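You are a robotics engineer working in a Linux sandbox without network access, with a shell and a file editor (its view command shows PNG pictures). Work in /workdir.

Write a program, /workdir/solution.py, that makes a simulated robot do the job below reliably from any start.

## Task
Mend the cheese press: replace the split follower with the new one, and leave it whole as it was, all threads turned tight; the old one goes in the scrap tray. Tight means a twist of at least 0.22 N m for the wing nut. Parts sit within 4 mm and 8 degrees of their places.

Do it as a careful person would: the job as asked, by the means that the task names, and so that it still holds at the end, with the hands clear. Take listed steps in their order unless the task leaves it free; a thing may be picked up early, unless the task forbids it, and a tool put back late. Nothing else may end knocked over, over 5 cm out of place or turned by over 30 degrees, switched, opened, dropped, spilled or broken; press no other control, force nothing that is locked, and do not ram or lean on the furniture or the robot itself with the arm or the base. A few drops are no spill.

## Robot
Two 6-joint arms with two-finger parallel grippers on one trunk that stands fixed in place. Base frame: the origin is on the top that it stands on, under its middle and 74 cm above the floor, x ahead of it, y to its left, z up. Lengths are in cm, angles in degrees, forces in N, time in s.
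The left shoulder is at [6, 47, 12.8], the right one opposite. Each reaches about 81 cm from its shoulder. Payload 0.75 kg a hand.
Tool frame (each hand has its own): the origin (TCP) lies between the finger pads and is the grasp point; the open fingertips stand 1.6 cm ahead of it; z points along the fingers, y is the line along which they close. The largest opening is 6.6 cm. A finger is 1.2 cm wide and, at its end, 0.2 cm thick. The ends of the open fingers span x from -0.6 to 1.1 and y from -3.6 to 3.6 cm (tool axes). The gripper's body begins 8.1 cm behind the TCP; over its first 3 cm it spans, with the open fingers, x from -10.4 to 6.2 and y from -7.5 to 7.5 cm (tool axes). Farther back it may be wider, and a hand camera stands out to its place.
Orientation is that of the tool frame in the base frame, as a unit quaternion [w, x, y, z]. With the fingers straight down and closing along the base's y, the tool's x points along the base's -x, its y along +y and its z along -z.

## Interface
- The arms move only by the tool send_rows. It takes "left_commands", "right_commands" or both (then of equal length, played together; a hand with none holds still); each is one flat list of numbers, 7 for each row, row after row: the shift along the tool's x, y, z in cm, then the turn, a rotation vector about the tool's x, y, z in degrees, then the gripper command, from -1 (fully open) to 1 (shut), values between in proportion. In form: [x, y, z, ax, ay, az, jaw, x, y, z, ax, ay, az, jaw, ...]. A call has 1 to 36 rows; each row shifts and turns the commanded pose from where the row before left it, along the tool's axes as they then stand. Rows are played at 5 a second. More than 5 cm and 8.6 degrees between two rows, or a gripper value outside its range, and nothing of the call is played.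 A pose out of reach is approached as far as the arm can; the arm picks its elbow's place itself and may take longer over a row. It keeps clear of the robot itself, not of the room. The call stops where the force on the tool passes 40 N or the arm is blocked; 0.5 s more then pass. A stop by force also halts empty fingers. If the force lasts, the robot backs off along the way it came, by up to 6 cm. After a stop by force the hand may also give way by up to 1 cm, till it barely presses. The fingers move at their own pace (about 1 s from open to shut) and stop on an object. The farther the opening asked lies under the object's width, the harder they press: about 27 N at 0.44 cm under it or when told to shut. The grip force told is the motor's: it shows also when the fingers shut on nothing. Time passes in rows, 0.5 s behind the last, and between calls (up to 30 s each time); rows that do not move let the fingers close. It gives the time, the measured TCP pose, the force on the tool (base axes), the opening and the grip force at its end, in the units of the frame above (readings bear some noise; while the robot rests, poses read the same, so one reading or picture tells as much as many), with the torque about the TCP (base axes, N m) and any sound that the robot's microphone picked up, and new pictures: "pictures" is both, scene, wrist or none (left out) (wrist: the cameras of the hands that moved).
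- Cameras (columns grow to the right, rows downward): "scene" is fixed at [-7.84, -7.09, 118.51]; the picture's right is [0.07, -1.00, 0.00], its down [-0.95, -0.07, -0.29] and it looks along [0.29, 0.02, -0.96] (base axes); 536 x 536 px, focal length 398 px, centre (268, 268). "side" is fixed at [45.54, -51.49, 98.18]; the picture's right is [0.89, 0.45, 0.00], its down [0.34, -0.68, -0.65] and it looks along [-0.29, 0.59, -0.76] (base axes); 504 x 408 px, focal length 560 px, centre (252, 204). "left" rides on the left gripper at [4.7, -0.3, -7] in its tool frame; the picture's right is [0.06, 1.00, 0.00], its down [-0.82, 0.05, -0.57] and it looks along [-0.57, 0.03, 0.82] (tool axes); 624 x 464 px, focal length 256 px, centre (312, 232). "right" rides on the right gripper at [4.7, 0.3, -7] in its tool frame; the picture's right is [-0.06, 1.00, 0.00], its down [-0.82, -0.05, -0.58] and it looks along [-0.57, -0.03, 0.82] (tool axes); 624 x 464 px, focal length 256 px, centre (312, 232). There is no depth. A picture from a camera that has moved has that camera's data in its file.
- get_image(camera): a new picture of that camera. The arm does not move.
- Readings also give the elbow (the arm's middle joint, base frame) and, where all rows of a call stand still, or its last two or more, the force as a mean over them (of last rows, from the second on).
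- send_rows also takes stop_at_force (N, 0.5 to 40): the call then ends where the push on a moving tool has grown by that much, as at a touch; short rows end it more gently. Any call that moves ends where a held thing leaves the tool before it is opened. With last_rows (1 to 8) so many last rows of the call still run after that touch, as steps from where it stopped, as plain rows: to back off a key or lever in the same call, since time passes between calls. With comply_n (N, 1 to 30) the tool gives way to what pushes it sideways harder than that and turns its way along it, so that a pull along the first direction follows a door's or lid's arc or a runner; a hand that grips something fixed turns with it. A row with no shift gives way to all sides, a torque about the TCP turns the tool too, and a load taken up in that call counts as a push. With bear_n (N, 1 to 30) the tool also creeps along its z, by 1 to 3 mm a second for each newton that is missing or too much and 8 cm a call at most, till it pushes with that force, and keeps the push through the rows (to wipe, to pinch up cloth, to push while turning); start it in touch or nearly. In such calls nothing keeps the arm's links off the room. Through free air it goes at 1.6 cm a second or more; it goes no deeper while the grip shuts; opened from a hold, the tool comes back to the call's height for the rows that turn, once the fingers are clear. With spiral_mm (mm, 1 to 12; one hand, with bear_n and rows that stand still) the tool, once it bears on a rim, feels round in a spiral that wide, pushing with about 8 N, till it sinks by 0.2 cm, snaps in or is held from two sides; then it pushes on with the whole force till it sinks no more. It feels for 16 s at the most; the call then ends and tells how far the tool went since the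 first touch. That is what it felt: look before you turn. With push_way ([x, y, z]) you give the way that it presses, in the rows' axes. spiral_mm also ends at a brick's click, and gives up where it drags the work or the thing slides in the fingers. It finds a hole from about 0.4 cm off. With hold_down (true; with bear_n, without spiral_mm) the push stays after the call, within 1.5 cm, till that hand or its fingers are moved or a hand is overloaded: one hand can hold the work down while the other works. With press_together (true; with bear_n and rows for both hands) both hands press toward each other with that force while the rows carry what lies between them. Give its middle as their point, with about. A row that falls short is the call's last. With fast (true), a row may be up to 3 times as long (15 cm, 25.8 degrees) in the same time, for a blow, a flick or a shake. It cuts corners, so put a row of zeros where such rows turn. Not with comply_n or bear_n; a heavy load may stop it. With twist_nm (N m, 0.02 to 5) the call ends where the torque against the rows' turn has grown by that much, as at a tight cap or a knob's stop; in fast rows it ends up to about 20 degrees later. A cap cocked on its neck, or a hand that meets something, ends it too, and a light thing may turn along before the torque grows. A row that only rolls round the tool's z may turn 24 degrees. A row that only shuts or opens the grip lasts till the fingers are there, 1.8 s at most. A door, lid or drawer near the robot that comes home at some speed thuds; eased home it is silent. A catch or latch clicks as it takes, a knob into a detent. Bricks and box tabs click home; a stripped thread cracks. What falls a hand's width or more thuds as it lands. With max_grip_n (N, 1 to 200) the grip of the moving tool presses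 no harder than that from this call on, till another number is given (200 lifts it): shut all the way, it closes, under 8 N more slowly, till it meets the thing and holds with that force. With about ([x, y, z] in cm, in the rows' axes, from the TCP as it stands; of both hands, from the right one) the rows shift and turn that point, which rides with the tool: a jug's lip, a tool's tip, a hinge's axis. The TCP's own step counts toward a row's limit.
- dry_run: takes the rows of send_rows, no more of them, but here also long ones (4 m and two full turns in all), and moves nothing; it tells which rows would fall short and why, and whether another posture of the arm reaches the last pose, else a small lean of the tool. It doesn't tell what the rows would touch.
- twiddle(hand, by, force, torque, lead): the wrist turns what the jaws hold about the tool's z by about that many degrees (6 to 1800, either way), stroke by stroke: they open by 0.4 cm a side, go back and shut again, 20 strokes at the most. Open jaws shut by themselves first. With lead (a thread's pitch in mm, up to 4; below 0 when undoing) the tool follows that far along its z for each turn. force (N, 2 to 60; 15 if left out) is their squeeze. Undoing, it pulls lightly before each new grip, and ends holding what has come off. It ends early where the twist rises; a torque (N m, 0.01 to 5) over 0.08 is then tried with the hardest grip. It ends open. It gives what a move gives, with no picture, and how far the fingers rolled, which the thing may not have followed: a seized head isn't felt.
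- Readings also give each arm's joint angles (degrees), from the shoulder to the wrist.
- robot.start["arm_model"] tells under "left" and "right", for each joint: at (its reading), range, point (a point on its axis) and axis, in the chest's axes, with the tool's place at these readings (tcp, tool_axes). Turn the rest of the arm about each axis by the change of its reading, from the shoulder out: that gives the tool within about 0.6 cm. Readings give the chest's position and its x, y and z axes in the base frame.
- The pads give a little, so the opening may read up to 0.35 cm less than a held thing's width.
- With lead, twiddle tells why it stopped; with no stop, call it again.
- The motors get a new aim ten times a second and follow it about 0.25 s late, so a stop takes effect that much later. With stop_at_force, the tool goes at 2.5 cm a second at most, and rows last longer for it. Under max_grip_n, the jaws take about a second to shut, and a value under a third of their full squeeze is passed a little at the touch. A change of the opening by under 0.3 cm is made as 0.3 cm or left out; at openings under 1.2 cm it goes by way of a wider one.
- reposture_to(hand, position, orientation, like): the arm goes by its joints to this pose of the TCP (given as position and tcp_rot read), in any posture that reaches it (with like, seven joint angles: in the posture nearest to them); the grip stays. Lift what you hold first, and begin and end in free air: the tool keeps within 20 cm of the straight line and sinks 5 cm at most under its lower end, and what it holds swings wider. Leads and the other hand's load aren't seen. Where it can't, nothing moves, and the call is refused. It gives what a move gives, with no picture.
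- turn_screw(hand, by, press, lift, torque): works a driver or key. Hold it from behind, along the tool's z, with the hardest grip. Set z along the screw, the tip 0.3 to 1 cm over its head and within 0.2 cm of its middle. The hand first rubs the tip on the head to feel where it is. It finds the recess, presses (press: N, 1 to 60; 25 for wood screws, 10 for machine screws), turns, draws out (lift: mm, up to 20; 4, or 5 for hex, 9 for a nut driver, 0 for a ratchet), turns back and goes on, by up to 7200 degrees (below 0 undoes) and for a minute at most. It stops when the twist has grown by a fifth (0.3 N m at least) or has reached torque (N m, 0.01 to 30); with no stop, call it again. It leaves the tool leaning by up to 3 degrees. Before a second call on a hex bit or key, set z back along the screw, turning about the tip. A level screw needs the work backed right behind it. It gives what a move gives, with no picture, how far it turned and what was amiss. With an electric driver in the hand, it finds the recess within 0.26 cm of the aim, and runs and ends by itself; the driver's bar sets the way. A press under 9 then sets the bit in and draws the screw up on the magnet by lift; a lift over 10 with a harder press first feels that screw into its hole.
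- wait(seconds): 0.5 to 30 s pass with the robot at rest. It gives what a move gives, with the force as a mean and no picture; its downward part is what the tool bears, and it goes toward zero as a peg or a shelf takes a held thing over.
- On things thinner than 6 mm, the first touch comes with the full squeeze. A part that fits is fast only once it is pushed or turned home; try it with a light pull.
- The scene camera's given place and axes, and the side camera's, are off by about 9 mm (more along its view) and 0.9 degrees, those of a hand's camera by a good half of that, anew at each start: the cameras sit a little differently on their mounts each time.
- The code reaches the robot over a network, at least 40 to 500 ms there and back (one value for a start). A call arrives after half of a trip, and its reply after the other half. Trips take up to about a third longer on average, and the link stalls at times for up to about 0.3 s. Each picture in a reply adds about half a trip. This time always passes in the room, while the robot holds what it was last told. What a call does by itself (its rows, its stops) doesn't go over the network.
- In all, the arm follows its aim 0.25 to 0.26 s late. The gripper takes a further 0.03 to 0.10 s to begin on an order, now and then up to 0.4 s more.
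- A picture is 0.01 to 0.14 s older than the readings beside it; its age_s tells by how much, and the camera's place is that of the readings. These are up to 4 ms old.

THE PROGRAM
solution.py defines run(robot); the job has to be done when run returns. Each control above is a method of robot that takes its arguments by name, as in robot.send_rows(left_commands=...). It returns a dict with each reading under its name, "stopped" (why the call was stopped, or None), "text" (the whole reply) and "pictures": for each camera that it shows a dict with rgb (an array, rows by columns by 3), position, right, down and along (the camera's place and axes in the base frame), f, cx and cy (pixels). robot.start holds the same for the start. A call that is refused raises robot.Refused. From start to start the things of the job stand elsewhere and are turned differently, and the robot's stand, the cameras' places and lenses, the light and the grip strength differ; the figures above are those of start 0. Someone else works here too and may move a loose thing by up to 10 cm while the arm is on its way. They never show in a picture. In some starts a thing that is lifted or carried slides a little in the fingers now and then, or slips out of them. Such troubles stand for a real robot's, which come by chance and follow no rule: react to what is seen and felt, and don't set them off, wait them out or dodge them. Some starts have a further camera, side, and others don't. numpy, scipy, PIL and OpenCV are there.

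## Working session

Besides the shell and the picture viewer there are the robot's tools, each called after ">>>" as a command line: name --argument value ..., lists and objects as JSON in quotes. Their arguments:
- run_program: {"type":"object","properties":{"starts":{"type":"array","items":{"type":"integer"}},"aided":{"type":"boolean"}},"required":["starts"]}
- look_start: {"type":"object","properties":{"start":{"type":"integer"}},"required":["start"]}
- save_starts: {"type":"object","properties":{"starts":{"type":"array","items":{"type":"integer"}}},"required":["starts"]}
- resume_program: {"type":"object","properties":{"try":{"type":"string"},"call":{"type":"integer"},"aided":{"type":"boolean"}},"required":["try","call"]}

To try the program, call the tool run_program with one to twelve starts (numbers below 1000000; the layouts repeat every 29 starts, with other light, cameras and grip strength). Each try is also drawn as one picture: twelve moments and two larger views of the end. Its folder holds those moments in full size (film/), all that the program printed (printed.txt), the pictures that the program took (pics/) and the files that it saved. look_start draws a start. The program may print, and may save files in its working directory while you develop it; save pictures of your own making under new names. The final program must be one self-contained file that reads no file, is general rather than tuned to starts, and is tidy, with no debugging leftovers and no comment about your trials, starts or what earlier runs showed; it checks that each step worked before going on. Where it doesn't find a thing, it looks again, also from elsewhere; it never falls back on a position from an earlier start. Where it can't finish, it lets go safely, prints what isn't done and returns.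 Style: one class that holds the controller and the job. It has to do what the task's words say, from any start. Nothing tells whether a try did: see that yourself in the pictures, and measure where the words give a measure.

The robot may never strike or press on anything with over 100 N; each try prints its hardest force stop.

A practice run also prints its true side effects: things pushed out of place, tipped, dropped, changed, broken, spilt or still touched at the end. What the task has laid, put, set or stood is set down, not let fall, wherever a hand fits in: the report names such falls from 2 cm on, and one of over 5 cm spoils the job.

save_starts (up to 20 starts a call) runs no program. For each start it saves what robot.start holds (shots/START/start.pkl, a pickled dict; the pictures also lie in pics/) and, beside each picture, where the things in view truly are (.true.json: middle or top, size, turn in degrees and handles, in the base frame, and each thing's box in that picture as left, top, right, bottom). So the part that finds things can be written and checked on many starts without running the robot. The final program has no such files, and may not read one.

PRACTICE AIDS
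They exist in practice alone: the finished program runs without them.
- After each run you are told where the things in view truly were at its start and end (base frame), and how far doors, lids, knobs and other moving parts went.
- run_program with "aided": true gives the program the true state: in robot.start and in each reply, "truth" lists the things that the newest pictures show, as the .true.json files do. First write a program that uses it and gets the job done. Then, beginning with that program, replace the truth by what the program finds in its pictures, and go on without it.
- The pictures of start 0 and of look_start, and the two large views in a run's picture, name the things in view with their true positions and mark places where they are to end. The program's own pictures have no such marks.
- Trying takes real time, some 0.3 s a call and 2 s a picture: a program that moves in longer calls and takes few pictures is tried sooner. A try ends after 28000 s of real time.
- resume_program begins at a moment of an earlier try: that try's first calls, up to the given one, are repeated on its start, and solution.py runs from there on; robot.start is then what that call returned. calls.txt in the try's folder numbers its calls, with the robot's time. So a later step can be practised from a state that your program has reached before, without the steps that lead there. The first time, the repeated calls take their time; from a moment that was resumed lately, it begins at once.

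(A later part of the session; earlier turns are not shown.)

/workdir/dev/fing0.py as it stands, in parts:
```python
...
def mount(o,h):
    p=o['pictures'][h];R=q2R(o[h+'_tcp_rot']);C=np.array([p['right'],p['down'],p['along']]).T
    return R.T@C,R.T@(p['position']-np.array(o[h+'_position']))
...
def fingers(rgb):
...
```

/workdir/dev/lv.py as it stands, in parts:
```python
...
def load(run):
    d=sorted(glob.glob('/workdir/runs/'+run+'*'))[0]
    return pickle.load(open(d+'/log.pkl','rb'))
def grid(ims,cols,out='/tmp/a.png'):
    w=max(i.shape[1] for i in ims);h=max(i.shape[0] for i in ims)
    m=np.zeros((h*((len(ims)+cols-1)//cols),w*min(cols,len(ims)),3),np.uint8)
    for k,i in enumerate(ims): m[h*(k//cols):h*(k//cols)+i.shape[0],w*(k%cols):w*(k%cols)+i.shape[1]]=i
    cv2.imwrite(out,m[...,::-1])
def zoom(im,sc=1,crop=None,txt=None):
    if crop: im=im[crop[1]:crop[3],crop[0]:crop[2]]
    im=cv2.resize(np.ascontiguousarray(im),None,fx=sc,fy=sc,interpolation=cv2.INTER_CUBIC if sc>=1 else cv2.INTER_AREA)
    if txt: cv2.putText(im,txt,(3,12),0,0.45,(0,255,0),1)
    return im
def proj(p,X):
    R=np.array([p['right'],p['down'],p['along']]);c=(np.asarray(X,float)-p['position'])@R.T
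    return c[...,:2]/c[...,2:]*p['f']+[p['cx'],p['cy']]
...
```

>>> run_program --starts '[0,2,5,10,18,21]' --aided true

```text
start 0: the program ran to its end; ended at 42 s after 18 calls; force stops 0; side effects: none; picture: runs/006_start0/film.png
truly, at the start (base frame, cm): press base middle [10.6, 21.1, 9.3], turned 28.0 degrees; whey pan middle [10.6, 21.1, 3.8], turned 28.0 degrees; cheese mould middle [10.6, 21.1, 7.4], turned 28.0 degrees; new follower middle [25.0, -5.3, 1.6], turned -116.0 degrees; pusher block middle [10.6, 21.1, 12.7], turned 28.0 degrees; press bar middle [10.6, 21.1, 16.1], turned 28.0 degrees; wing nut middle [1.8, 16.3, 18.2], turned 28.0 degrees; wing nut middle [19.4, 25.8, 18.2], turned 28.0 degrees; split follower middle [10.6, 21.1, 10.5], turned 28.0 degrees; scrap top [4.0, -18.0, 0.4], turned 90.0 degrees
truly, at the end (base frame, cm): press base middle [10.6, 21.1, 9.3], turned 28.0 degrees; whey pan middle [10.6, 21.1, 3.8], turned 28.0 degrees; cheese mould middle [10.6, 21.1, 7.4], turned 28.0 degrees; new follower middle [25.0, -5.3, 1.6], turned -116.0 degrees; pusher block middle [10.6, 21.1, 12.7], turned 28.0 degrees; press bar middle [10.6, 21.1, 16.1], turned 28.0 degrees; wing nut middle [1.8, 16.3, 18.2], turned 28.0 degrees; wing nut middle [19.4, 25.8, 18.2], turned 28.0 degrees; split follower middle [10.6, 21.1, 10.5], turned 28.0 degrees; scrap top [4.0, -18.0, 0.4], turned 90.0 degrees; scrap tray middle [4.0, -18.0, 1.3], turned 90.0 degrees

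start 2: the program ran to its end; ended at 54 s after 20 calls; force stops 0; side effects: none; picture: runs/006_start2/film.png
truly, at the start (base frame, cm): press base middle [19.0, 5.5, 9.3], turned 103.0 degrees; whey pan middle [19.0, 5.5, 3.8], turned 103.0 degrees; cheese mould middle [19.0, 5.5, 7.4], turned 103.0 degrees; new follower middle [31.2, -20.5, 1.6], turned 18.0 degrees; pusher block middle [19.0, 5.5, 12.7], turned 103.0 degrees; press bar middle [19.0, 5.5, 16.1], turned 103.0 degrees; wing nut middle [21.2, -4.2, 18.2], turned 103.0 degrees; wing nut middle [16.7, 15.2, 18.2], turned 103.0 degrees; split follower middle [19.0, 5.5, 10.5], turned 103.0 degrees; scrap top [9.0, -23.0, 0.4], turned 90.0 degrees; scrap tray middle [9.0, -23.0, 1.3], turned 90.0 degrees
truly, at the end (base frame, cm): press base middle [19.0, 5.5, 9.3], turned 103.0 degrees; whey pan middle [19.0, 5.5, 3.8], turned 103.0 degrees; cheese mould middle [19.0, 5.5, 7.4], turned 103.0 degrees; new follower middle [31.2, -20.5, 1.6], turned 18.0 degrees; pusher block middle [19.0, 5.5, 12.7], turned 103.0 degrees; press bar middle [19.0, 5.5, 16.1], turned 103.0 degrees; wing nut middle [21.2, -4.2, 18.2], turned 103.0 degrees; wing nut middle [16.7, 15.2, 18.2], turned 103.0 degrees; split follower middle [19.0, 5.5, 10.5], turned 103.0 degrees; scrap top [9.0, -23.0, 0.4], turned 90.0 degrees; scrap tray middle [9.0, -23.0, 1.3], turned 90.0 degrees

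start 5: the program ran to its end; ended at 50 s after 19 calls; force stops 0; side effects: none; picture: runs/006_start5/film.png
truly, at the start (base frame, cm): press base middle [18.2, -12.9, 9.3], turned -108.0 degrees; whey pan middle [18.2, -12.9, 3.8], turned -108.0 degrees; cheese mould middle [18.2, -12.9, 7.4], turned -108.0 degrees; new follower middle [2.8, 29.4, 1.6], turned 27.0 degrees; pusher block middle [18.2, -12.9, 12.7], turned -108.0 degrees; press bar middle [18.2, -12.9, 16.1], turned -108.0 degrees; wing nut middle [21.4, -3.4, 18.2], turned -108.0 degrees; wing nut middle [15.1, -22.4, 18.2], turned -108.0 degrees; split follower middle [18.2, -12.9, 10.5], turned -108.0 degrees; scrap top [21.0, 23.0, 0.4], turned -90.0 degrees; scrap tray middle [21.0, 23.0, 1.3], turned -90.0 degrees; leaflet middle [48.9, 12.5, 13.3], turned -82.0 degrees
truly, at the end (base frame, cm): press base middle [18.2, -12.9, 9.3], turned -108.0 degrees; whey pan middle [18.2, -12.9, 3.8], turned -108.0 degrees; cheese mould middle [18.2, -12.9, 7.4], turned -108.0 degrees; new follower middle [2.8, 29.4, 1.6], turned 27.0 degrees; pusher block middle [18.2, -12.9, 12.7], turned -108.0 degrees; press bar middle [18.2, -12.9, 16.1], turned -108.0 degrees; wing nut middle [21.4, -3.4, 18.2], turned -108.0 degrees; wing nut middle [15.1, -22.4, 18.2], turned -108.0 degrees; split follower middle [18.2, -12.9, 10.5], turned -108.0 degrees; scrap top [21.0, 23.0, 0.4], turned -90.0 degrees; scrap tray middle [21.0, 23.0, 1.3], turned -90.0 degrees

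start 10: the program ran to its end; ended at 55 s after 19 calls; force stops 0; side effects: none; picture: runs/006_start10/film.png
truly, at the start (base frame, cm): press base middle [1.3, -20.8, 9.3], turned -98.0 degrees; whey pan middle [1.3, -20.8, 3.8], turned -98.0 degrees; cheese mould middle [1.3, -20.8, 7.4], turned -98.0 degrees; new follower middle [-16.8, 10.6, 1.6], turned 40.0 degrees; pusher block middle [1.3, -20.8, 12.7], turned -98.0 degrees; press bar middle [1.3, -20.8, 16.1], turned -98.0 degrees; wing nut middle [2.6, -10.9, 18.2], turned -98.0 degrees; wing nut middle [0.0, -30.7, 18.2], turned -98.0 degrees; split follower middle [1.3, -20.8, 10.5], turned -98.0 degrees; scrap top [1.0, 23.0, 0.4], turned -90.0 degrees; leaflet middle [24.8, 19.2, 13.3], turned -94.0 degrees
truly, at the end (base frame, cm): press base middle [1.3, -20.8, 9.3], turned -98.0 degrees; whey pan middle [1.3, -20.8, 3.8], turned -98.0 degrees; cheese mould middle [1.3, -20.8, 7.4], turned -98.0 degrees; new follower middle [-16.8, 10.6, 1.6], turned 40.0 degrees; pusher block middle [1.3, -20.8, 12.7], turned -98.0 degrees; press bar middle [1.3, -20.8, 16.1], turned -98.0 degrees; wing nut middle [2.6, -10.9, 18.2], turned -98.0 degrees; wing nut middle [0.0, -30.7, 18.2], turned -98.0 degrees; split follower middle [1.3, -20.8, 10.5], turned -98.0 degrees; scrap top [1.0, 23.0, 0.4], turned -90.0 degrees; scrap tray middle [1.0, 23.0, 1.3], turned -90.0 degrees; leaflet middle [24.8, 19.2, 13.3], turned -94.0 degrees

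start 18: the program ran to its end; ended at 47 s after 19 calls; force stops 0; side effects: none; picture: runs/006_start18/film.png
truly, at the start (base frame, cm): press base middle [22.8, 19.4, 9.3], turned 104.0 degrees; whey pan middle [22.8, 19.4, 3.8], turned 104.0 degrees; cheese mould middle [22.8, 19.4, 7.4], turned 104.0 degrees; new follower middle [26.9, -7.9, 1.6], turned 86.0 degrees; pusher block middle [22.8, 19.4, 12.7], turned 104.0 degrees; press bar middle [22.8, 19.4, 16.1], turned 104.0 degrees; wing nut middle [25.2, 9.7, 18.2], turned 104.0 degrees; wing nut middle [20.4, 29.1, 18.2], turned 104.0 degrees; split follower middle [22.8, 19.4, 10.5], turned 104.0 degrees; scrap top [9.0, -18.0, 0.4], turned 90.0 degrees
truly, at the end (base frame, cm): press base middle [22.8, 19.4, 9.3], turned 104.0 degrees; whey pan middle [22.8, 19.4, 3.8], turned 104.0 degrees; cheese mould middle [22.8, 19.4, 7.4], turned 104.0 degrees; new follower middle [26.9, -7.9, 1.6], turned 86.0 degrees; pusher block middle [22.8, 19.4, 12.7], turned 104.0 degrees; press bar middle [22.8, 19.4, 16.1], turned 104.0 degrees; wing nut middle [25.2, 9.7, 18.2], turned 104.0 degrees; wing nut middle [20.4, 29.1, 18.2], turned 104.0 degrees; split follower middle [22.8, 19.4, 10.5], turned 104.0 degrees; scrap top [9.0, -18.0, 0.4], turned 90.0 degrees; scrap tray middle [9.0, -18.0, 1.3], turned 90.0 degrees

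start 21: the program ran to its end; ended at 54 s after 19 calls; force stops 0; side effects: none; picture: runs/006_start21/film.png
truly, at the start (base frame, cm): press base middle [6.8, 21.6, 9.3], turned 154.0 degrees; whey pan middle [6.8, 21.6, 3.8], turned 154.0 degrees; cheese mould middle [6.8, 21.6, 7.4], turned 154.0 degrees; new follower middle [22.1, -7.8, 1.6], turned -91.0 degrees; pusher block middle [6.8, 21.6, 12.7], turned 154.0 degrees; press bar middle [6.8, 21.6, 16.1], turned 154.0 degrees; wing nut middle [15.7, 17.2, 18.2], turned 154.0 degrees; wing nut middle [-2.2, 26.0, 18.2], turned 154.0 degrees; split follower middle [6.8, 21.6, 10.5], turned 154.0 degrees; scrap top [4.0, -18.0, 0.4], turned 90.0 degrees
truly, at the end (base frame, cm): press base middle [6.8, 21.6, 9.3], turned 154.0 degrees; whey pan middle [6.8, 21.6, 3.8], turned 154.0 degrees; cheese mould middle [6.8, 21.6, 7.4], turned 154.0 degrees; new follower middle [22.1, -7.8, 1.6], turned -91.0 degrees; pusher block middle [6.8, 21.6, 12.7], turned 154.0 degrees; press bar middle [6.8, 21.6, 16.1], turned 154.0 degrees; wing nut middle [15.7, 17.2, 18.2], turned 154.0 degrees; wing nut middle [-2.2, 26.0, 18.2], turned 154.0 degrees; split follower middle [6.8, 21.6, 10.5], turned 154.0 degrees; scrap top [4.0, -18.0, 0.4], turned 90.0 degrees; scrap tray middle [4.0, -18.0, 1.3], turned 90.0 degrees
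```

```bash
cd /workdir; ls runs; grep -h -E 'stopped|short|Error' runs/00[6-9]*/printed.txt runs/01*/printed.txt | cut -c1-400; ls -l --time-style=full-iso runs/*/log.pkl
```

```text
003_start9
004_start9
005_start9
006_start0
006_start10
006_start18
006_start2
006_start21
006_start5
-rw-r--r-- 1 agent agent 42007745 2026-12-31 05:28:11.331454681 +0000 runs/003_start9/log.pkl
-rw-r--r-- 1 agent agent 17882856 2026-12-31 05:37:01.199474047 +0000 runs/004_start9/log.pkl
-rw-r--r-- 1 agent agent  4759472 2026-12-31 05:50:45.799504186 +0000 runs/005_start9/log.pkl
-rw-r--r-- 1 agent agent 12224047 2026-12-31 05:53:11.107509497 +0000 runs/006_start0/log.pkl
-rw-r--r-- 1 agent agent 12230325 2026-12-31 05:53:19.111509789 +0000 runs/006_start10/log.pkl
-rw-r--r-- 1 agent agent 12226722 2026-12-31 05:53:26.127510046 +0000 runs/006_start18/log.pkl
-rw-r--r-- 1 agent agent 12232712 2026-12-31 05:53:20.039509823 +0000 runs/006_start2/log.pkl
-rw-r--r-- 1 agent agent 12228353 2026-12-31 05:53:32.359510273 +0000 runs/006_start21/log.pkl
-rw-r--r-- 1 agent agent 12228940 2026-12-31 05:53:17.759509740 +0000 runs/006_start5/log.pklgrep: runs/01*/printed.txt: No such file or directory
```

```bash
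cd /workdir/dev; df -h /workdir | tail -1; python3 -c "
from lv import *
ims=[]
for r,k in (('0',(1,3,7,10)),('2',(0,4,8,11)),('5',(1,4,7,11)),('10',(0,3,6,11)),('18',(2,5,8,12)),('21',(1,4,9,12))):
    L=load('006_start'+r+'/'[:0]) if r not in('2',) else pickle.load(open('../runs/006_start2/log.pkl','rb'))
    P=[(i,p) for i,l in enumerate(L) for c,p in l[1]['pictures'].items() if c!='scene']
    for j in k: ims.append(zoom(P[j][1]['rgb'],0.6,None,r+':%d'%P[j][0]))
grid(ims,4)
"
```

```text
/dev/vda        252G  1.8G   80G   3% /
```

View /tmp/a.png

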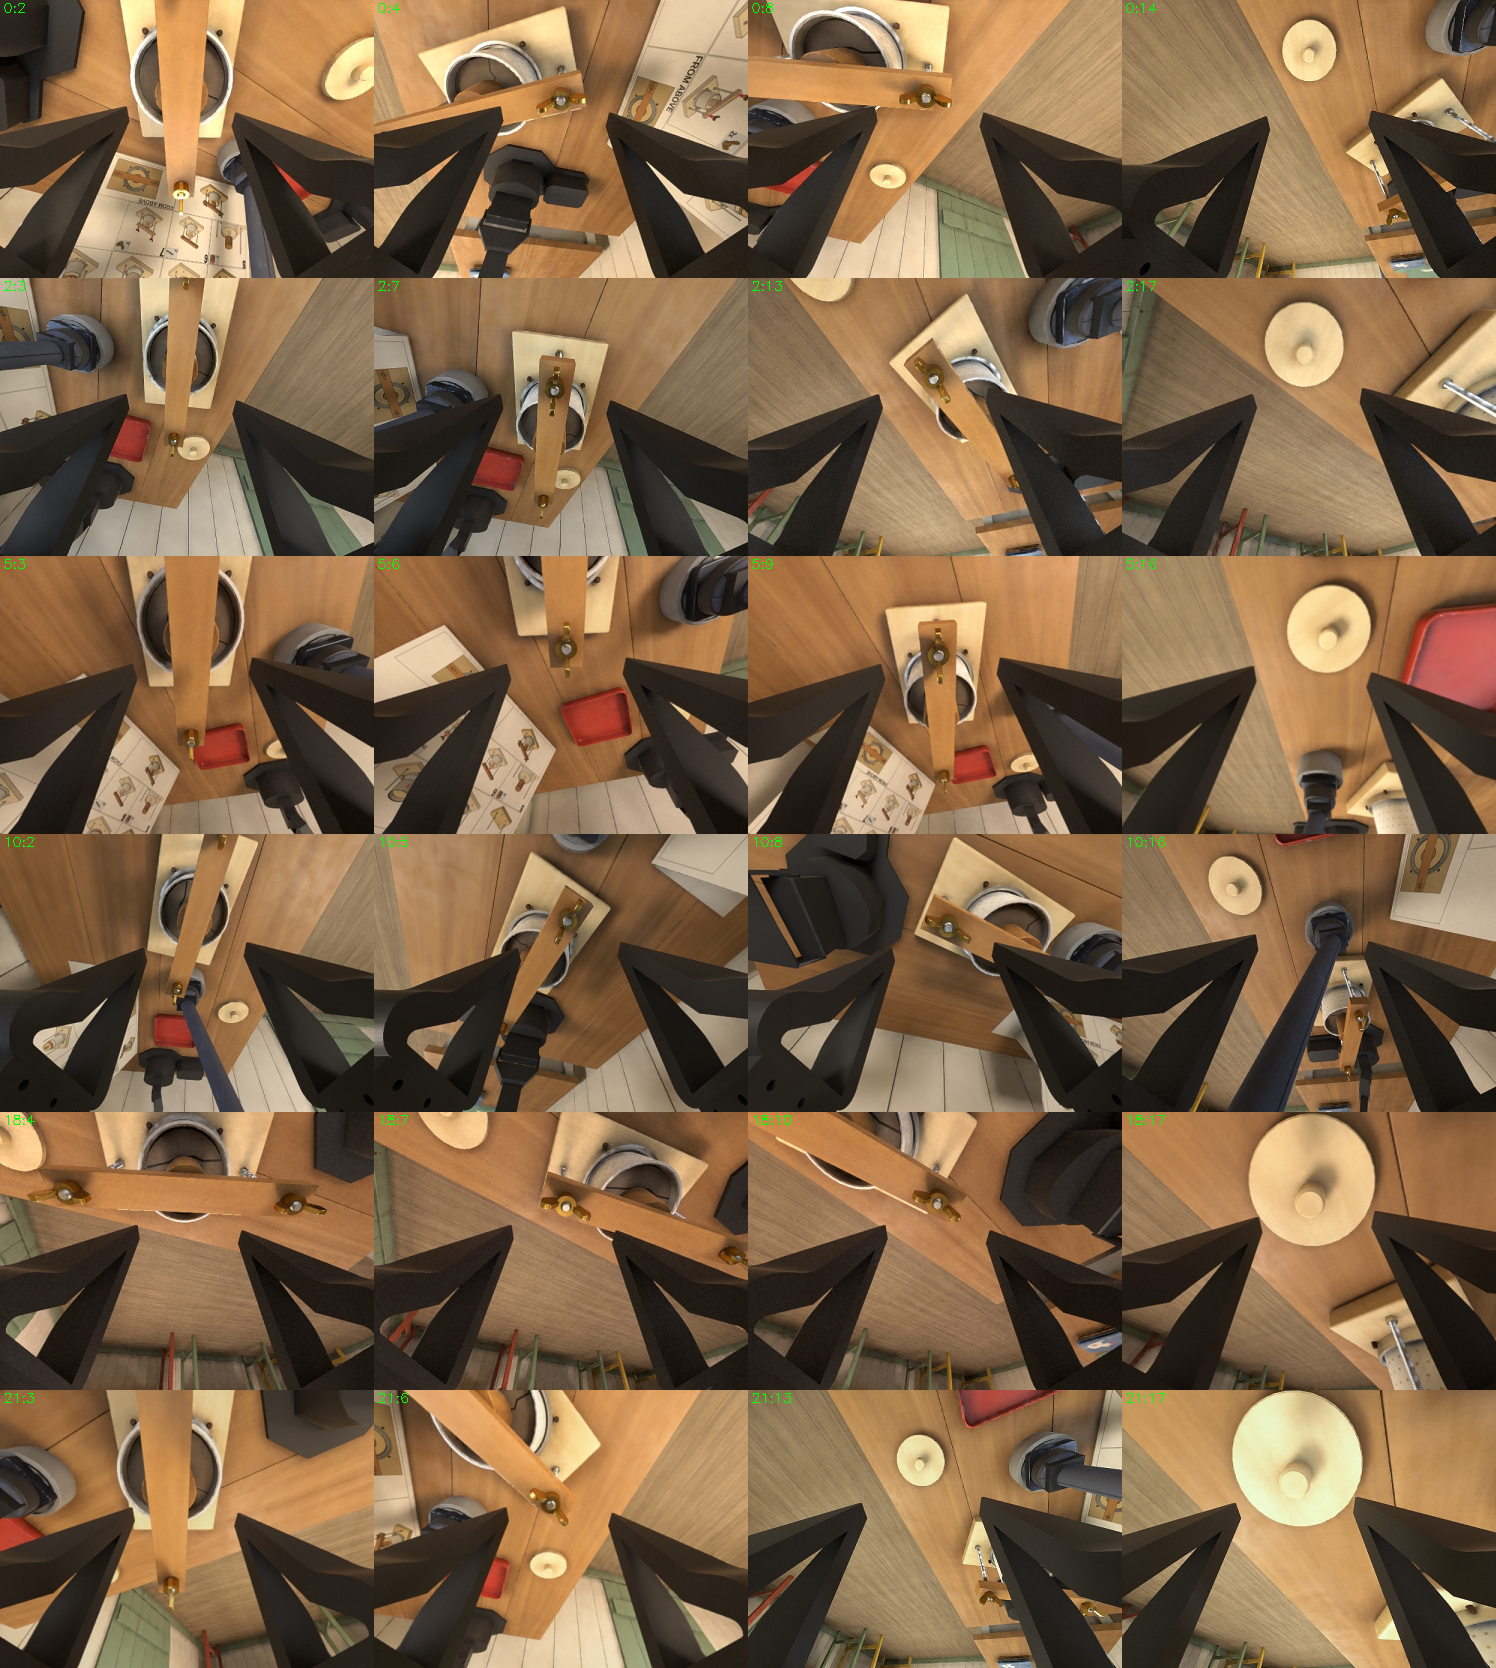

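```bash
cd /workdir/dev; cat > fing1.py <<'EOF'
from fing0 import *
np.set_printoptions(precision=3,suppress=True,linewidth=170)
A=[]
for i in range(29):
    s=pickle.load(open(f'../shots/{i}/start.pkl','rb'))
    for h in('left','right'):
        try: F=fingers(s['pictures'][h]['rgb'])
        except Exception as e: continue
        Rm,tm=mount(s,h)
        if i<3: print(h,Rm.T.ravel(),tm)
        rays=np.concatenate([(F-[311.5,231.5])/255.8,np.ones((2,4,1))],2)@Rm.T
        r=rays/rays[...,2:]
        z=6.59/(r[1,:2,1]-r[0,:2,1]);X=(r[0,:2]+r[1,:2])/2*z[:,None]
        if abs(X[1,0]-X[0,0]+1.05)>.06 or abs(X[1,2]-X[0,2])>.1 or abs((r[0,:2,0]-r[1,:2,0])*z).max()>.15: continue
        cam=np.array([.42,0,1.62])-X.mean(0)
        A.append((cam,r))
print(len(A))
for k,s in enumerate((-1,1)):
    far=np.array([c+r[k,2]*(s*3.295-c[1])/r[k,2,1] for c,r in A]);top=np.array([c+r[k,3]*(s*3.295-c[1])/r[k,3,1] for c,r in A])
    for nm,j,c0 in (('far',2,1),('top',3,0)):
        # line through planes
        def res(v):
            a=np.array([v[0],s*3.295,1.62]);b=np.array([v[1],v[2],-1.0]);o=[]
            for c,r in A:
                n=np.cross(r[k,j],r[k,c0]);n/=np.linalg.norm(n);o+=[n@(a-c),n@(b-c)]
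            return o
        o=least_squares(res,[.4,.4,s*3.3],loss='soft_l1',f_scale=.02);print(s,nm,o.x,np.median(abs(o.fun)),np.sqrt(np.diag(np.linalg.inv(o.jac.T@o.jac)))*.015)
EOF
python3 fing1.py; python3 -c "
from fing0 import *
np.set_printoptions(precision=3,suppress=True,linewidth=170)
L=load('006_start0')
for l in L:
    for h in l[1]['pictures']:
        if h=='left': Rm,tm=mount(l[1],h);print(Rot.from_matrix(Rm).as_rotvec(degrees=True),tm,l[1]['pictures'][h]['age_s'])
"
```

```text
left [ 0.061  0.998  0.    -0.817  0.05  -0.575 -0.574  0.035  0.818] [ 4.773 -0.316 -6.924]
right [-0.058  0.998  0.    -0.817 -0.047 -0.575 -0.574 -0.034  0.818] [ 4.586  0.232 -7.035]
left [ 0.06   0.998 -0.001 -0.816  0.049 -0.576 -0.574  0.036  0.818] [ 4.759 -0.27  -6.926]
right [-0.06   0.998 -0.002 -0.817 -0.05  -0.575 -0.574 -0.033  0.818] [ 4.644  0.151 -7.015]
left [ 0.061  0.998  0.002 -0.817  0.051 -0.574 -0.573  0.033  0.819] [ 4.723 -0.254 -6.936]
right [-0.06   0.998  0.002 -0.817 -0.048 -0.575 -0.574 -0.037  0.818] [ 4.845  0.228 -7.044]
48
-1 far [-0.1   -0.909 -3.483] 0.012479878318943191 [0.006 0.059 0.032]
-1 top [ 0.944  1.475 -4.428] 0.014988096876600302 [0.003 0.018 0.061]
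1 far [-0.107 -0.9    3.478] 0.011721904158494775 [0.006 0.066 0.035]
1 top [0.937 1.483 4.368] 0.016570948363319633 [0.003 0.02  0.066]
[-28.043 -26.48   83.507] [ 4.74  -0.3   -6.927] 0.021
[-28.054 -26.385  83.627] [ 4.703 -0.255 -6.924] 0.041
[-28.113 -26.38   83.681] [ 4.74  -0.306 -6.944] 0.028
[-28.025 -26.392  83.598] [ 4.711 -0.266 -6.923] 0.025
[-28.072 -26.47   83.61 ] [ 4.692 -0.25  -6.904] 0.037
[-28.089 -26.427  83.565] [ 4.696 -0.298 -6.909] 0.024
[-28.098 -26.341  83.561] [ 4.7   -0.293 -6.925] 0.043
[-28.147 -26.463  83.575] [ 4.752 -0.316 -6.904] 0.041
[-28.044 -26.489  83.573] [ 4.763 -0.265 -6.911] 0.028
```

```bash
cd /workdir/dev; cat > v0.py <<'EOF'
import itertools
from types import SimpleNamespace as NS
import cv2, numpy as np
from scipy.spatial import ConvexHull
from scipy.spatial.transform import Rotation
DEG=np.pi/180
def rigid(shift=(0,0,0),turn=(0,0,0)):
    T=np.eye(4);T[:3,:3]=Rotation.from_rotvec(turn).as_matrix();T[:3,3]=shift;return T
def upright(x,y,z,yaw=0.): return rigid((x,y,z),(0,0,yaw*DEG))
def carry(T,X): return np.asarray(X,float)@T[:3,:3].T+T[:3,3]
inv=np.linalg.inv
def unit(v): return v/(np.linalg.norm(v,axis=-1,keepdims=True)+1e-12)
def prism(colour,corners):
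    corners=np.array(corners,float)
    planes=np.unique(ConvexHull(corners).equations.round(6),axis=0)
    on=abs(corners@planes[:,:3].T+planes[:,3])<1e-4
    edges=[(corners[i],corners[j]) for i,j in itertools.combinations(range(len(corners)),2) if (on[i]&on[j]).sum()>1]
    return NS(colour=colour,planes=planes,edges=edges)
def box(colour,l,w,z0,z1): return prism(colour,list(itertools.product((-l/2,l/2),(-w/2,w/2),(z0,z1))))
def drum(colour,radius,z0,z1,bore=0.,at=(0,0)): return NS(colour=colour,planes=None,radius=radius,bore=bore,z0=z0,z1=z1,at=np.array(at,float))
def hit(s,o,D):
    if s.planes is not None:
        k=D@s.planes[:,:3].T+1e-12;t=-(s.planes[:,:3]@o+s.planes[:,3])/k
        e=np.where(k<0,t,-np.inf);t0=e.max(1);t1=np.where(k>0,t,np.inf).min(1)
        top=s.planes[e.argmax(1),2]>.6
    else:
        q=o[:2]-s.at;a=(D[:,:2]**2).sum(1)+1e-12;b=D[:,:2]@q/a
        span=lambda r:np.sqrt(np.maximum(b*b-(q@q-r*r)/a,0))
        z=(np.array([[s.z0],[s.z1]])-o[2])/(D[:,2]+1e-12)
        out=span(s.radius);t0=np.maximum(z.min(0),-b-out);t1=np.minimum(z.max(0),-b+out)
        if s.bore:
            i=span(s.bore);t0=np.where(abs(t0+b)<i,-b+i,t0)
        top=t0==z.min(0)
    return np.where((t0<t1)&(t0>0),t0,np.inf),top
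def outline(s,o,step):
    P=[];T=[];K=[]
    if s.planes is not None: lines=s.edges
    else:
        lines=[];q=o[:2]-s.at;d=np.hypot(*q)
        if d>s.radius:
            for a in np.arctan2(q[1],q[0])+np.arccos(s.radius/d)*np.array([1,-1]):
                xy=s.at+s.radius*np.array([np.cos(a),np.sin(a)]);lines.append((np.r_[xy,s.z0],np.r_[xy,s.z1]))
        for k,(r,z) in enumerate(((s.radius,s.z0),(s.radius,s.z1),(s.bore,s.z1))):
            if r:
                a=np.linspace(0,2*np.pi,int(np.clip(2*np.pi*r/step/np.hypot(d,o[2]-z),8,90)),endpoint=False)
                P.append(np.c_[s.at[0]+r*np.cos(a),s.at[1]+r*np.sin(a),z+0*a]);T.append(np.c_[-np.sin(a),np.cos(a),0*a]);K+=[k]*len(a)
    for k,(a,b) in enumerate(lines):
        n=int(np.clip(np.linalg.norm(b-a)/step/np.linalg.norm((a+b)/2-o),1,40))
        P.append(a+(np.arange(n)[:,None]+.5)/n*(b-a));T.append(np.tile(unit(b-a),(n,1)));K+=[3 if abs(a[2]-b[2])>.01 else 4+int(a[2]*10)]*n
    return np.vstack(P),np.vstack(T),np.array(K)
COL=dict(table=(200,140,85),pale=(255,220,160),wood=(215,145,75),white=(235,220,205),steel=(165,155,145),dark=(90,68,52),peg=(80,48,32),brass=(125,88,25),red=(195,55,48),black=(35,32,30),floor=(155,130,100))
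NAMES=list(COL);TONE=np.log(np.array(list(COL.values()))+15.)
WING=[(0.62,.45),(0.62,1.2),(1.5,2.3),(1.85,2.45),(2.2,2.1),(2.1,1.45),(1.3,.6)]
def shapes():
  return dict(
    base=[box('pale',25,16,.0,3)]+[drum('peg',.35,3,4,at=(x,y)) for x in(-5.1,5.1) for y in(-5.1,5.1)]+[drum('steel',.4,3,18.45,at=(x,0)) for x in(-10,10)],
    pan=[drum('steel',6.6,0,1.6,6.2),drum('steel',6.2,0,.4)],
    mould=[drum('white',5.6,0,8,5.2),drum('pale',5.2,0,5.6)],
    old=[drum('dark',5,0,1.2),drum('dark',1,1.2,3.1)],new=[drum('pale',5,0,1.2),drum('pale',1,1.2,3.1)],
    block=[drum('wood',2.4,0,5)],bar=[box('wood',24.4,3.2,0,1.8)],
    nut=[drum('brass',.9,0,1.2,.45)]+[prism('brass',[(s*x,y,z) for x,z in WING for y in(-.2,.2)]) for s in(1,-1)])
SH=shapes()
def view(pic):
    im=cv2.GaussianBlur(pic['rgb'].astype(np.float32),(0,0),.8)
    T=np.eye(4);T[:3,:3]=Rotation.from_matrix(np.array([pic['right'],pic['down'],pic['along']]).T).as_matrix();T[:3,3]=pic['position']
    return NS(im=im,pose=T,f=pic['f'],c=np.array([pic['cx'],pic['cy']])-.5)
def project(v,X):
    c=carry(inv(v.pose),X);return c[...,:2]/np.maximum(c[...,2:],1e-3)*v.f+v.c
def rays(v,U): return unit(np.concatenate([(U-v.c)/v.f,np.ones_like(U[...,:1])],-1)@v.pose[:3,:3].T)
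def cast(parts,o,D):
    t=np.where(D[:,2]<0,-o[2]/np.minimum(D[:,2],-1e-6),1e4)+.01;col=np.zeros(len(D),int);top=np.ones(len(D),bool)
    for p in parts:
        ol=carry(inv(p.pose),o);Dl=D@p.pose[:3,:3]
        for s in p.solids:
            ts,tp=hit(s,ol,Dl);k=ts<t;t[k]=ts[k];col[k]=NAMES.index(s.colour);top[k]=tp[k]
    return t,col,top
def sample(im,U):
    m=U.reshape(-1,U.shape[-2],2).astype(np.float32)
    return cv2.remap(im,m,None,cv2.INTER_LINEAR,borderMode=cv2.BORDER_REPLICATE).reshape(U.shape[:-1]+im.shape[2:])
def edges(v,parts,px=4):
    o=v.pose[:3,3];X=[];T=[];W=[];K=[]
    for i,p in enumerate(parts):
        for j,s in enumerate(p.solids):
            x,t,k=outline(s,carry(inv(p.pose),o),px/v.f);X.append(carry(p.pose,x));T.append(t@p.pose[:3,:3].T);W.append(np.full(len(x),i));K.append(j*1000+k)
    X,T,W,K=map(np.concatenate,(X,T,W,K));U=project(v,X)
    k=((U>4)&(U<np.array(v.im.shape[1::-1])-5)).all(1);X,T,W,U,K=X[k],T[k],W[k],U[k],K[k]
    N=unit(project(v,X+.01*T)-U)@[[0,1],[-1,0]]
    t,col,top=(a.reshape(3,-1) for a in cast(parts,o,rays(v,np.vstack([U,U+1.5*N,U-1.5*N]))))
    tone=TONE[col]-.22*~top[...,None];step=tone[1]-tone[2]
    k=(t[0]>np.linalg.norm(X-o,axis=1)-.02)&(np.linalg.norm(step,axis=1)>.3)
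    return NS(X=X[k],U=U[k],N=N[k],part=W[k],step=step[k],col=col[1:,k],top=top[1:,k],kind=K[k])
def match(v,e,reach):
    s=np.arange(-reach-2,reach+2.01,.5);line=sample(v.im,e.U[:,None]+s[:,None]*e.N[:,None])+15
    root=np.sqrt(line)
    g=((root[:,6:-2]-root[:,2:-6])/root.mean(1,keepdims=True)*2*unit(e.step)[:,None]).sum(2);s=s[4:-4]
    dark=(line.max(2)<75)&(line[...,0]<1.3*line[...,2])
    g=g*~(dark[:,8:]|dark[:,:-8])
    k=np.clip((g*np.exp(-.5*(s/reach)**2)).argmax(1),1,len(s)-2);i=np.arange(len(k))
    a,b,c=g[i,k-1],g[i,k],g[i,k+1]
    ok=(b>=a)&(b>=c)&(b>.08)&(a>0)&(c>0)
    off=s[k]+.25*(c-a)/np.maximum(2*b-a-c,1e-6)
    return np.where(ok,off,0),ok*np.minimum(b/.3,1)*np.where(e.col[0]==e.col[1],.3,1)
def slope(v,e):
    c=carry(inv(v.pose),e.X);n=e.N*v.f/c[:,2:]
    return np.c_[n,-(n*c[:,:2]).sum(1)/c[:,2]]@v.pose[:3,:3].T
def jac(G,X,T): return np.c_[G@T[:3,:3],np.cross(X-T[:3,3],G)@T[:3,:3]]
def coarse(v,parts,span=42):
    e=edges(v,parts,8);k=e.col[0]!=e.col[1];lg=np.log(v.im+15)
    g=np.arange(-span,span+1,3.);S=np.stack(np.meshgrid(g,g),-1).reshape(-1,2)
    a=sample(lg,(e.U+3*e.N)[k][None]+S[:,None]);b=sample(lg,(e.U-3*e.N)[k][None]+S[:,None])
    st=e.step[k];d=a-b
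    sc=np.exp(-2*((d-st)**2).sum(2)/(st**2).sum(1)).mean(1);s=S[sc.argmax()]
    m=np.median(e.U,0);r0,r1=rays(v,np.array([m,m+s]))
    v.pose=v.pose@rigid(turn=np.cross(r1,r0)@v.pose[:3,:3]);return s,sc.max()
def fit(v,parts,reaches=(12,8,5,3,3)):
    T0=v.pose.copy();info=np.diag(1/np.array([1.5]*3+[4*DEG]*3)**2)
    for reach in reaches:
        e=edges(v,parts);off,w0=match(v,e,reach);J=-jac(slope(v,e),e.X,v.pose)
        D=inv(T0)@v.pose;x0=np.r_[D[:3,3],Rotation.from_matrix(D[:3,:3]).as_rotvec()];x=np.zeros(6)
        for sc in np.geomspace(reach,max(reach/5,.7),6):
            r=off-J@x;w=w0/(1+(r/sc)**2)**2/4
            H=J.T@(J*w[:,None])+info;x=np.linalg.solve(H,J.T@(w*off)-info@x0)
        v.pose=v.pose@rigid(x[:3],x[3:])
    e.res=off-J@x;e.w=w0;e.cov=inv(H);return e
def draw(v,rgb,e,sc=2):
    im=cv2.resize(rgb,None,fx=sc,fy=sc,interpolation=cv2.INTER_CUBIC)
    for u,r,w in zip(project(v,e.X),e.res,e.w): cv2.circle(im,tuple(((u+.5)*sc).astype(int)),1,(0,255,0) if w>0 and abs(r)<1 else (255,0,255) if w>0 else (0,0,255),-1)
    return im
def press(T):
    P=lambda n,x,z:NS(name=n,solids=SH[n],pose=T@rigid((x,0,z)))
    return [P('base',0,0),P('pan',0,3),P('mould',0,3.4),P('old',0,9),P('block',0,10.2),P('bar',0,15.2),P('nut',10,17),P('nut',-10,17)]
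def true_parts(t):
    g=lambda n:[x for x in t if x['name']==n]
    b=g('press base')[0];n=np.array([x['centre'][:2] for x in g('wing nut')]);d=n[1]-n[0];c=(n.sum(0)+b['centre'][:2])/3
    return press(upright(*c,0,np.degrees(np.arctan2(d[1],d[0]))))+[NS(name='new',solids=SH['new'],pose=upright(*g('new follower')[0]['centre'][:2],0))]
EOF
cat > t0.py <<'EOF'
from v0 import *
from lv import *
import time
np.set_printoptions(precision=2,suppress=True,linewidth=170)
out=[];ims=[]
for r in (0,2,5,10,18,21):
    L=pickle.load(open(f'../runs/006_start{r}/log.pkl','rb'));parts=true_parts(L[-1][1]['truth'])
    for i,l in enumerate(L):
        for h,p in l[1]['pictures'].items():
            if h=='scene': continue
            t=time.time();v=view(p);T0=v.pose.copy();s=coarse(v,parts);e=fit(v,parts)
            good=((e.w>0)&(abs(e.res)<1)).mean()
            out.append((r,i,h,{k:x for k,x in l[1].items() if k!='pictures'},T0,v.pose,e,good,sample(v.im,np.array([e.U+2.5*e.N,e.U-2.5*e.N]))))
            if (r,i) in((0,4),(2,7),(5,6),(18,7),(21,17),(10,5)): ims.append(draw(v,p['rgb'],e)[:600,250:950])
    print(r,np.array([o[7] for o in out if o[0]==r]),time.time()-t)
grid(ims,3);pickle.dump(out,open('/tmp/fit0.pkl','wb'))
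EOF
python3 t0.py
```

```text
0 [0.54 0.57 0.55 0.57 0.5  0.52 0.52 0.49 0.61 0.45 0.34 0.26 0.35] 0.07201290130615234
2 [0.58 0.53 0.54 0.46 0.58 0.51 0.6  0.47 0.42 0.52 0.41 0.36 0.57] 0.06915497779846191
5 [0.59 0.5  0.48 0.47 0.46 0.46 0.44 0.58 0.48 0.41 0.28 0.3  0.42] 0.06175732612609863
10 [0.55 0.18 0.4  0.5  0.44 0.54 0.5  0.51 0.54 0.2  0.39 0.38 0.36] 0.09923696517944336
18 [0.6  0.55 0.54 0.46 0.52 0.53 0.5  0.49 0.49 0.58 0.35 0.33 0.36] 0.08607792854309082
21 [0.49 0.47 0.46 0.44 0.3  0.46 0.53 0.49 0.5  0.33 0.16 0.17 0.19] 0.07884669303894043
```

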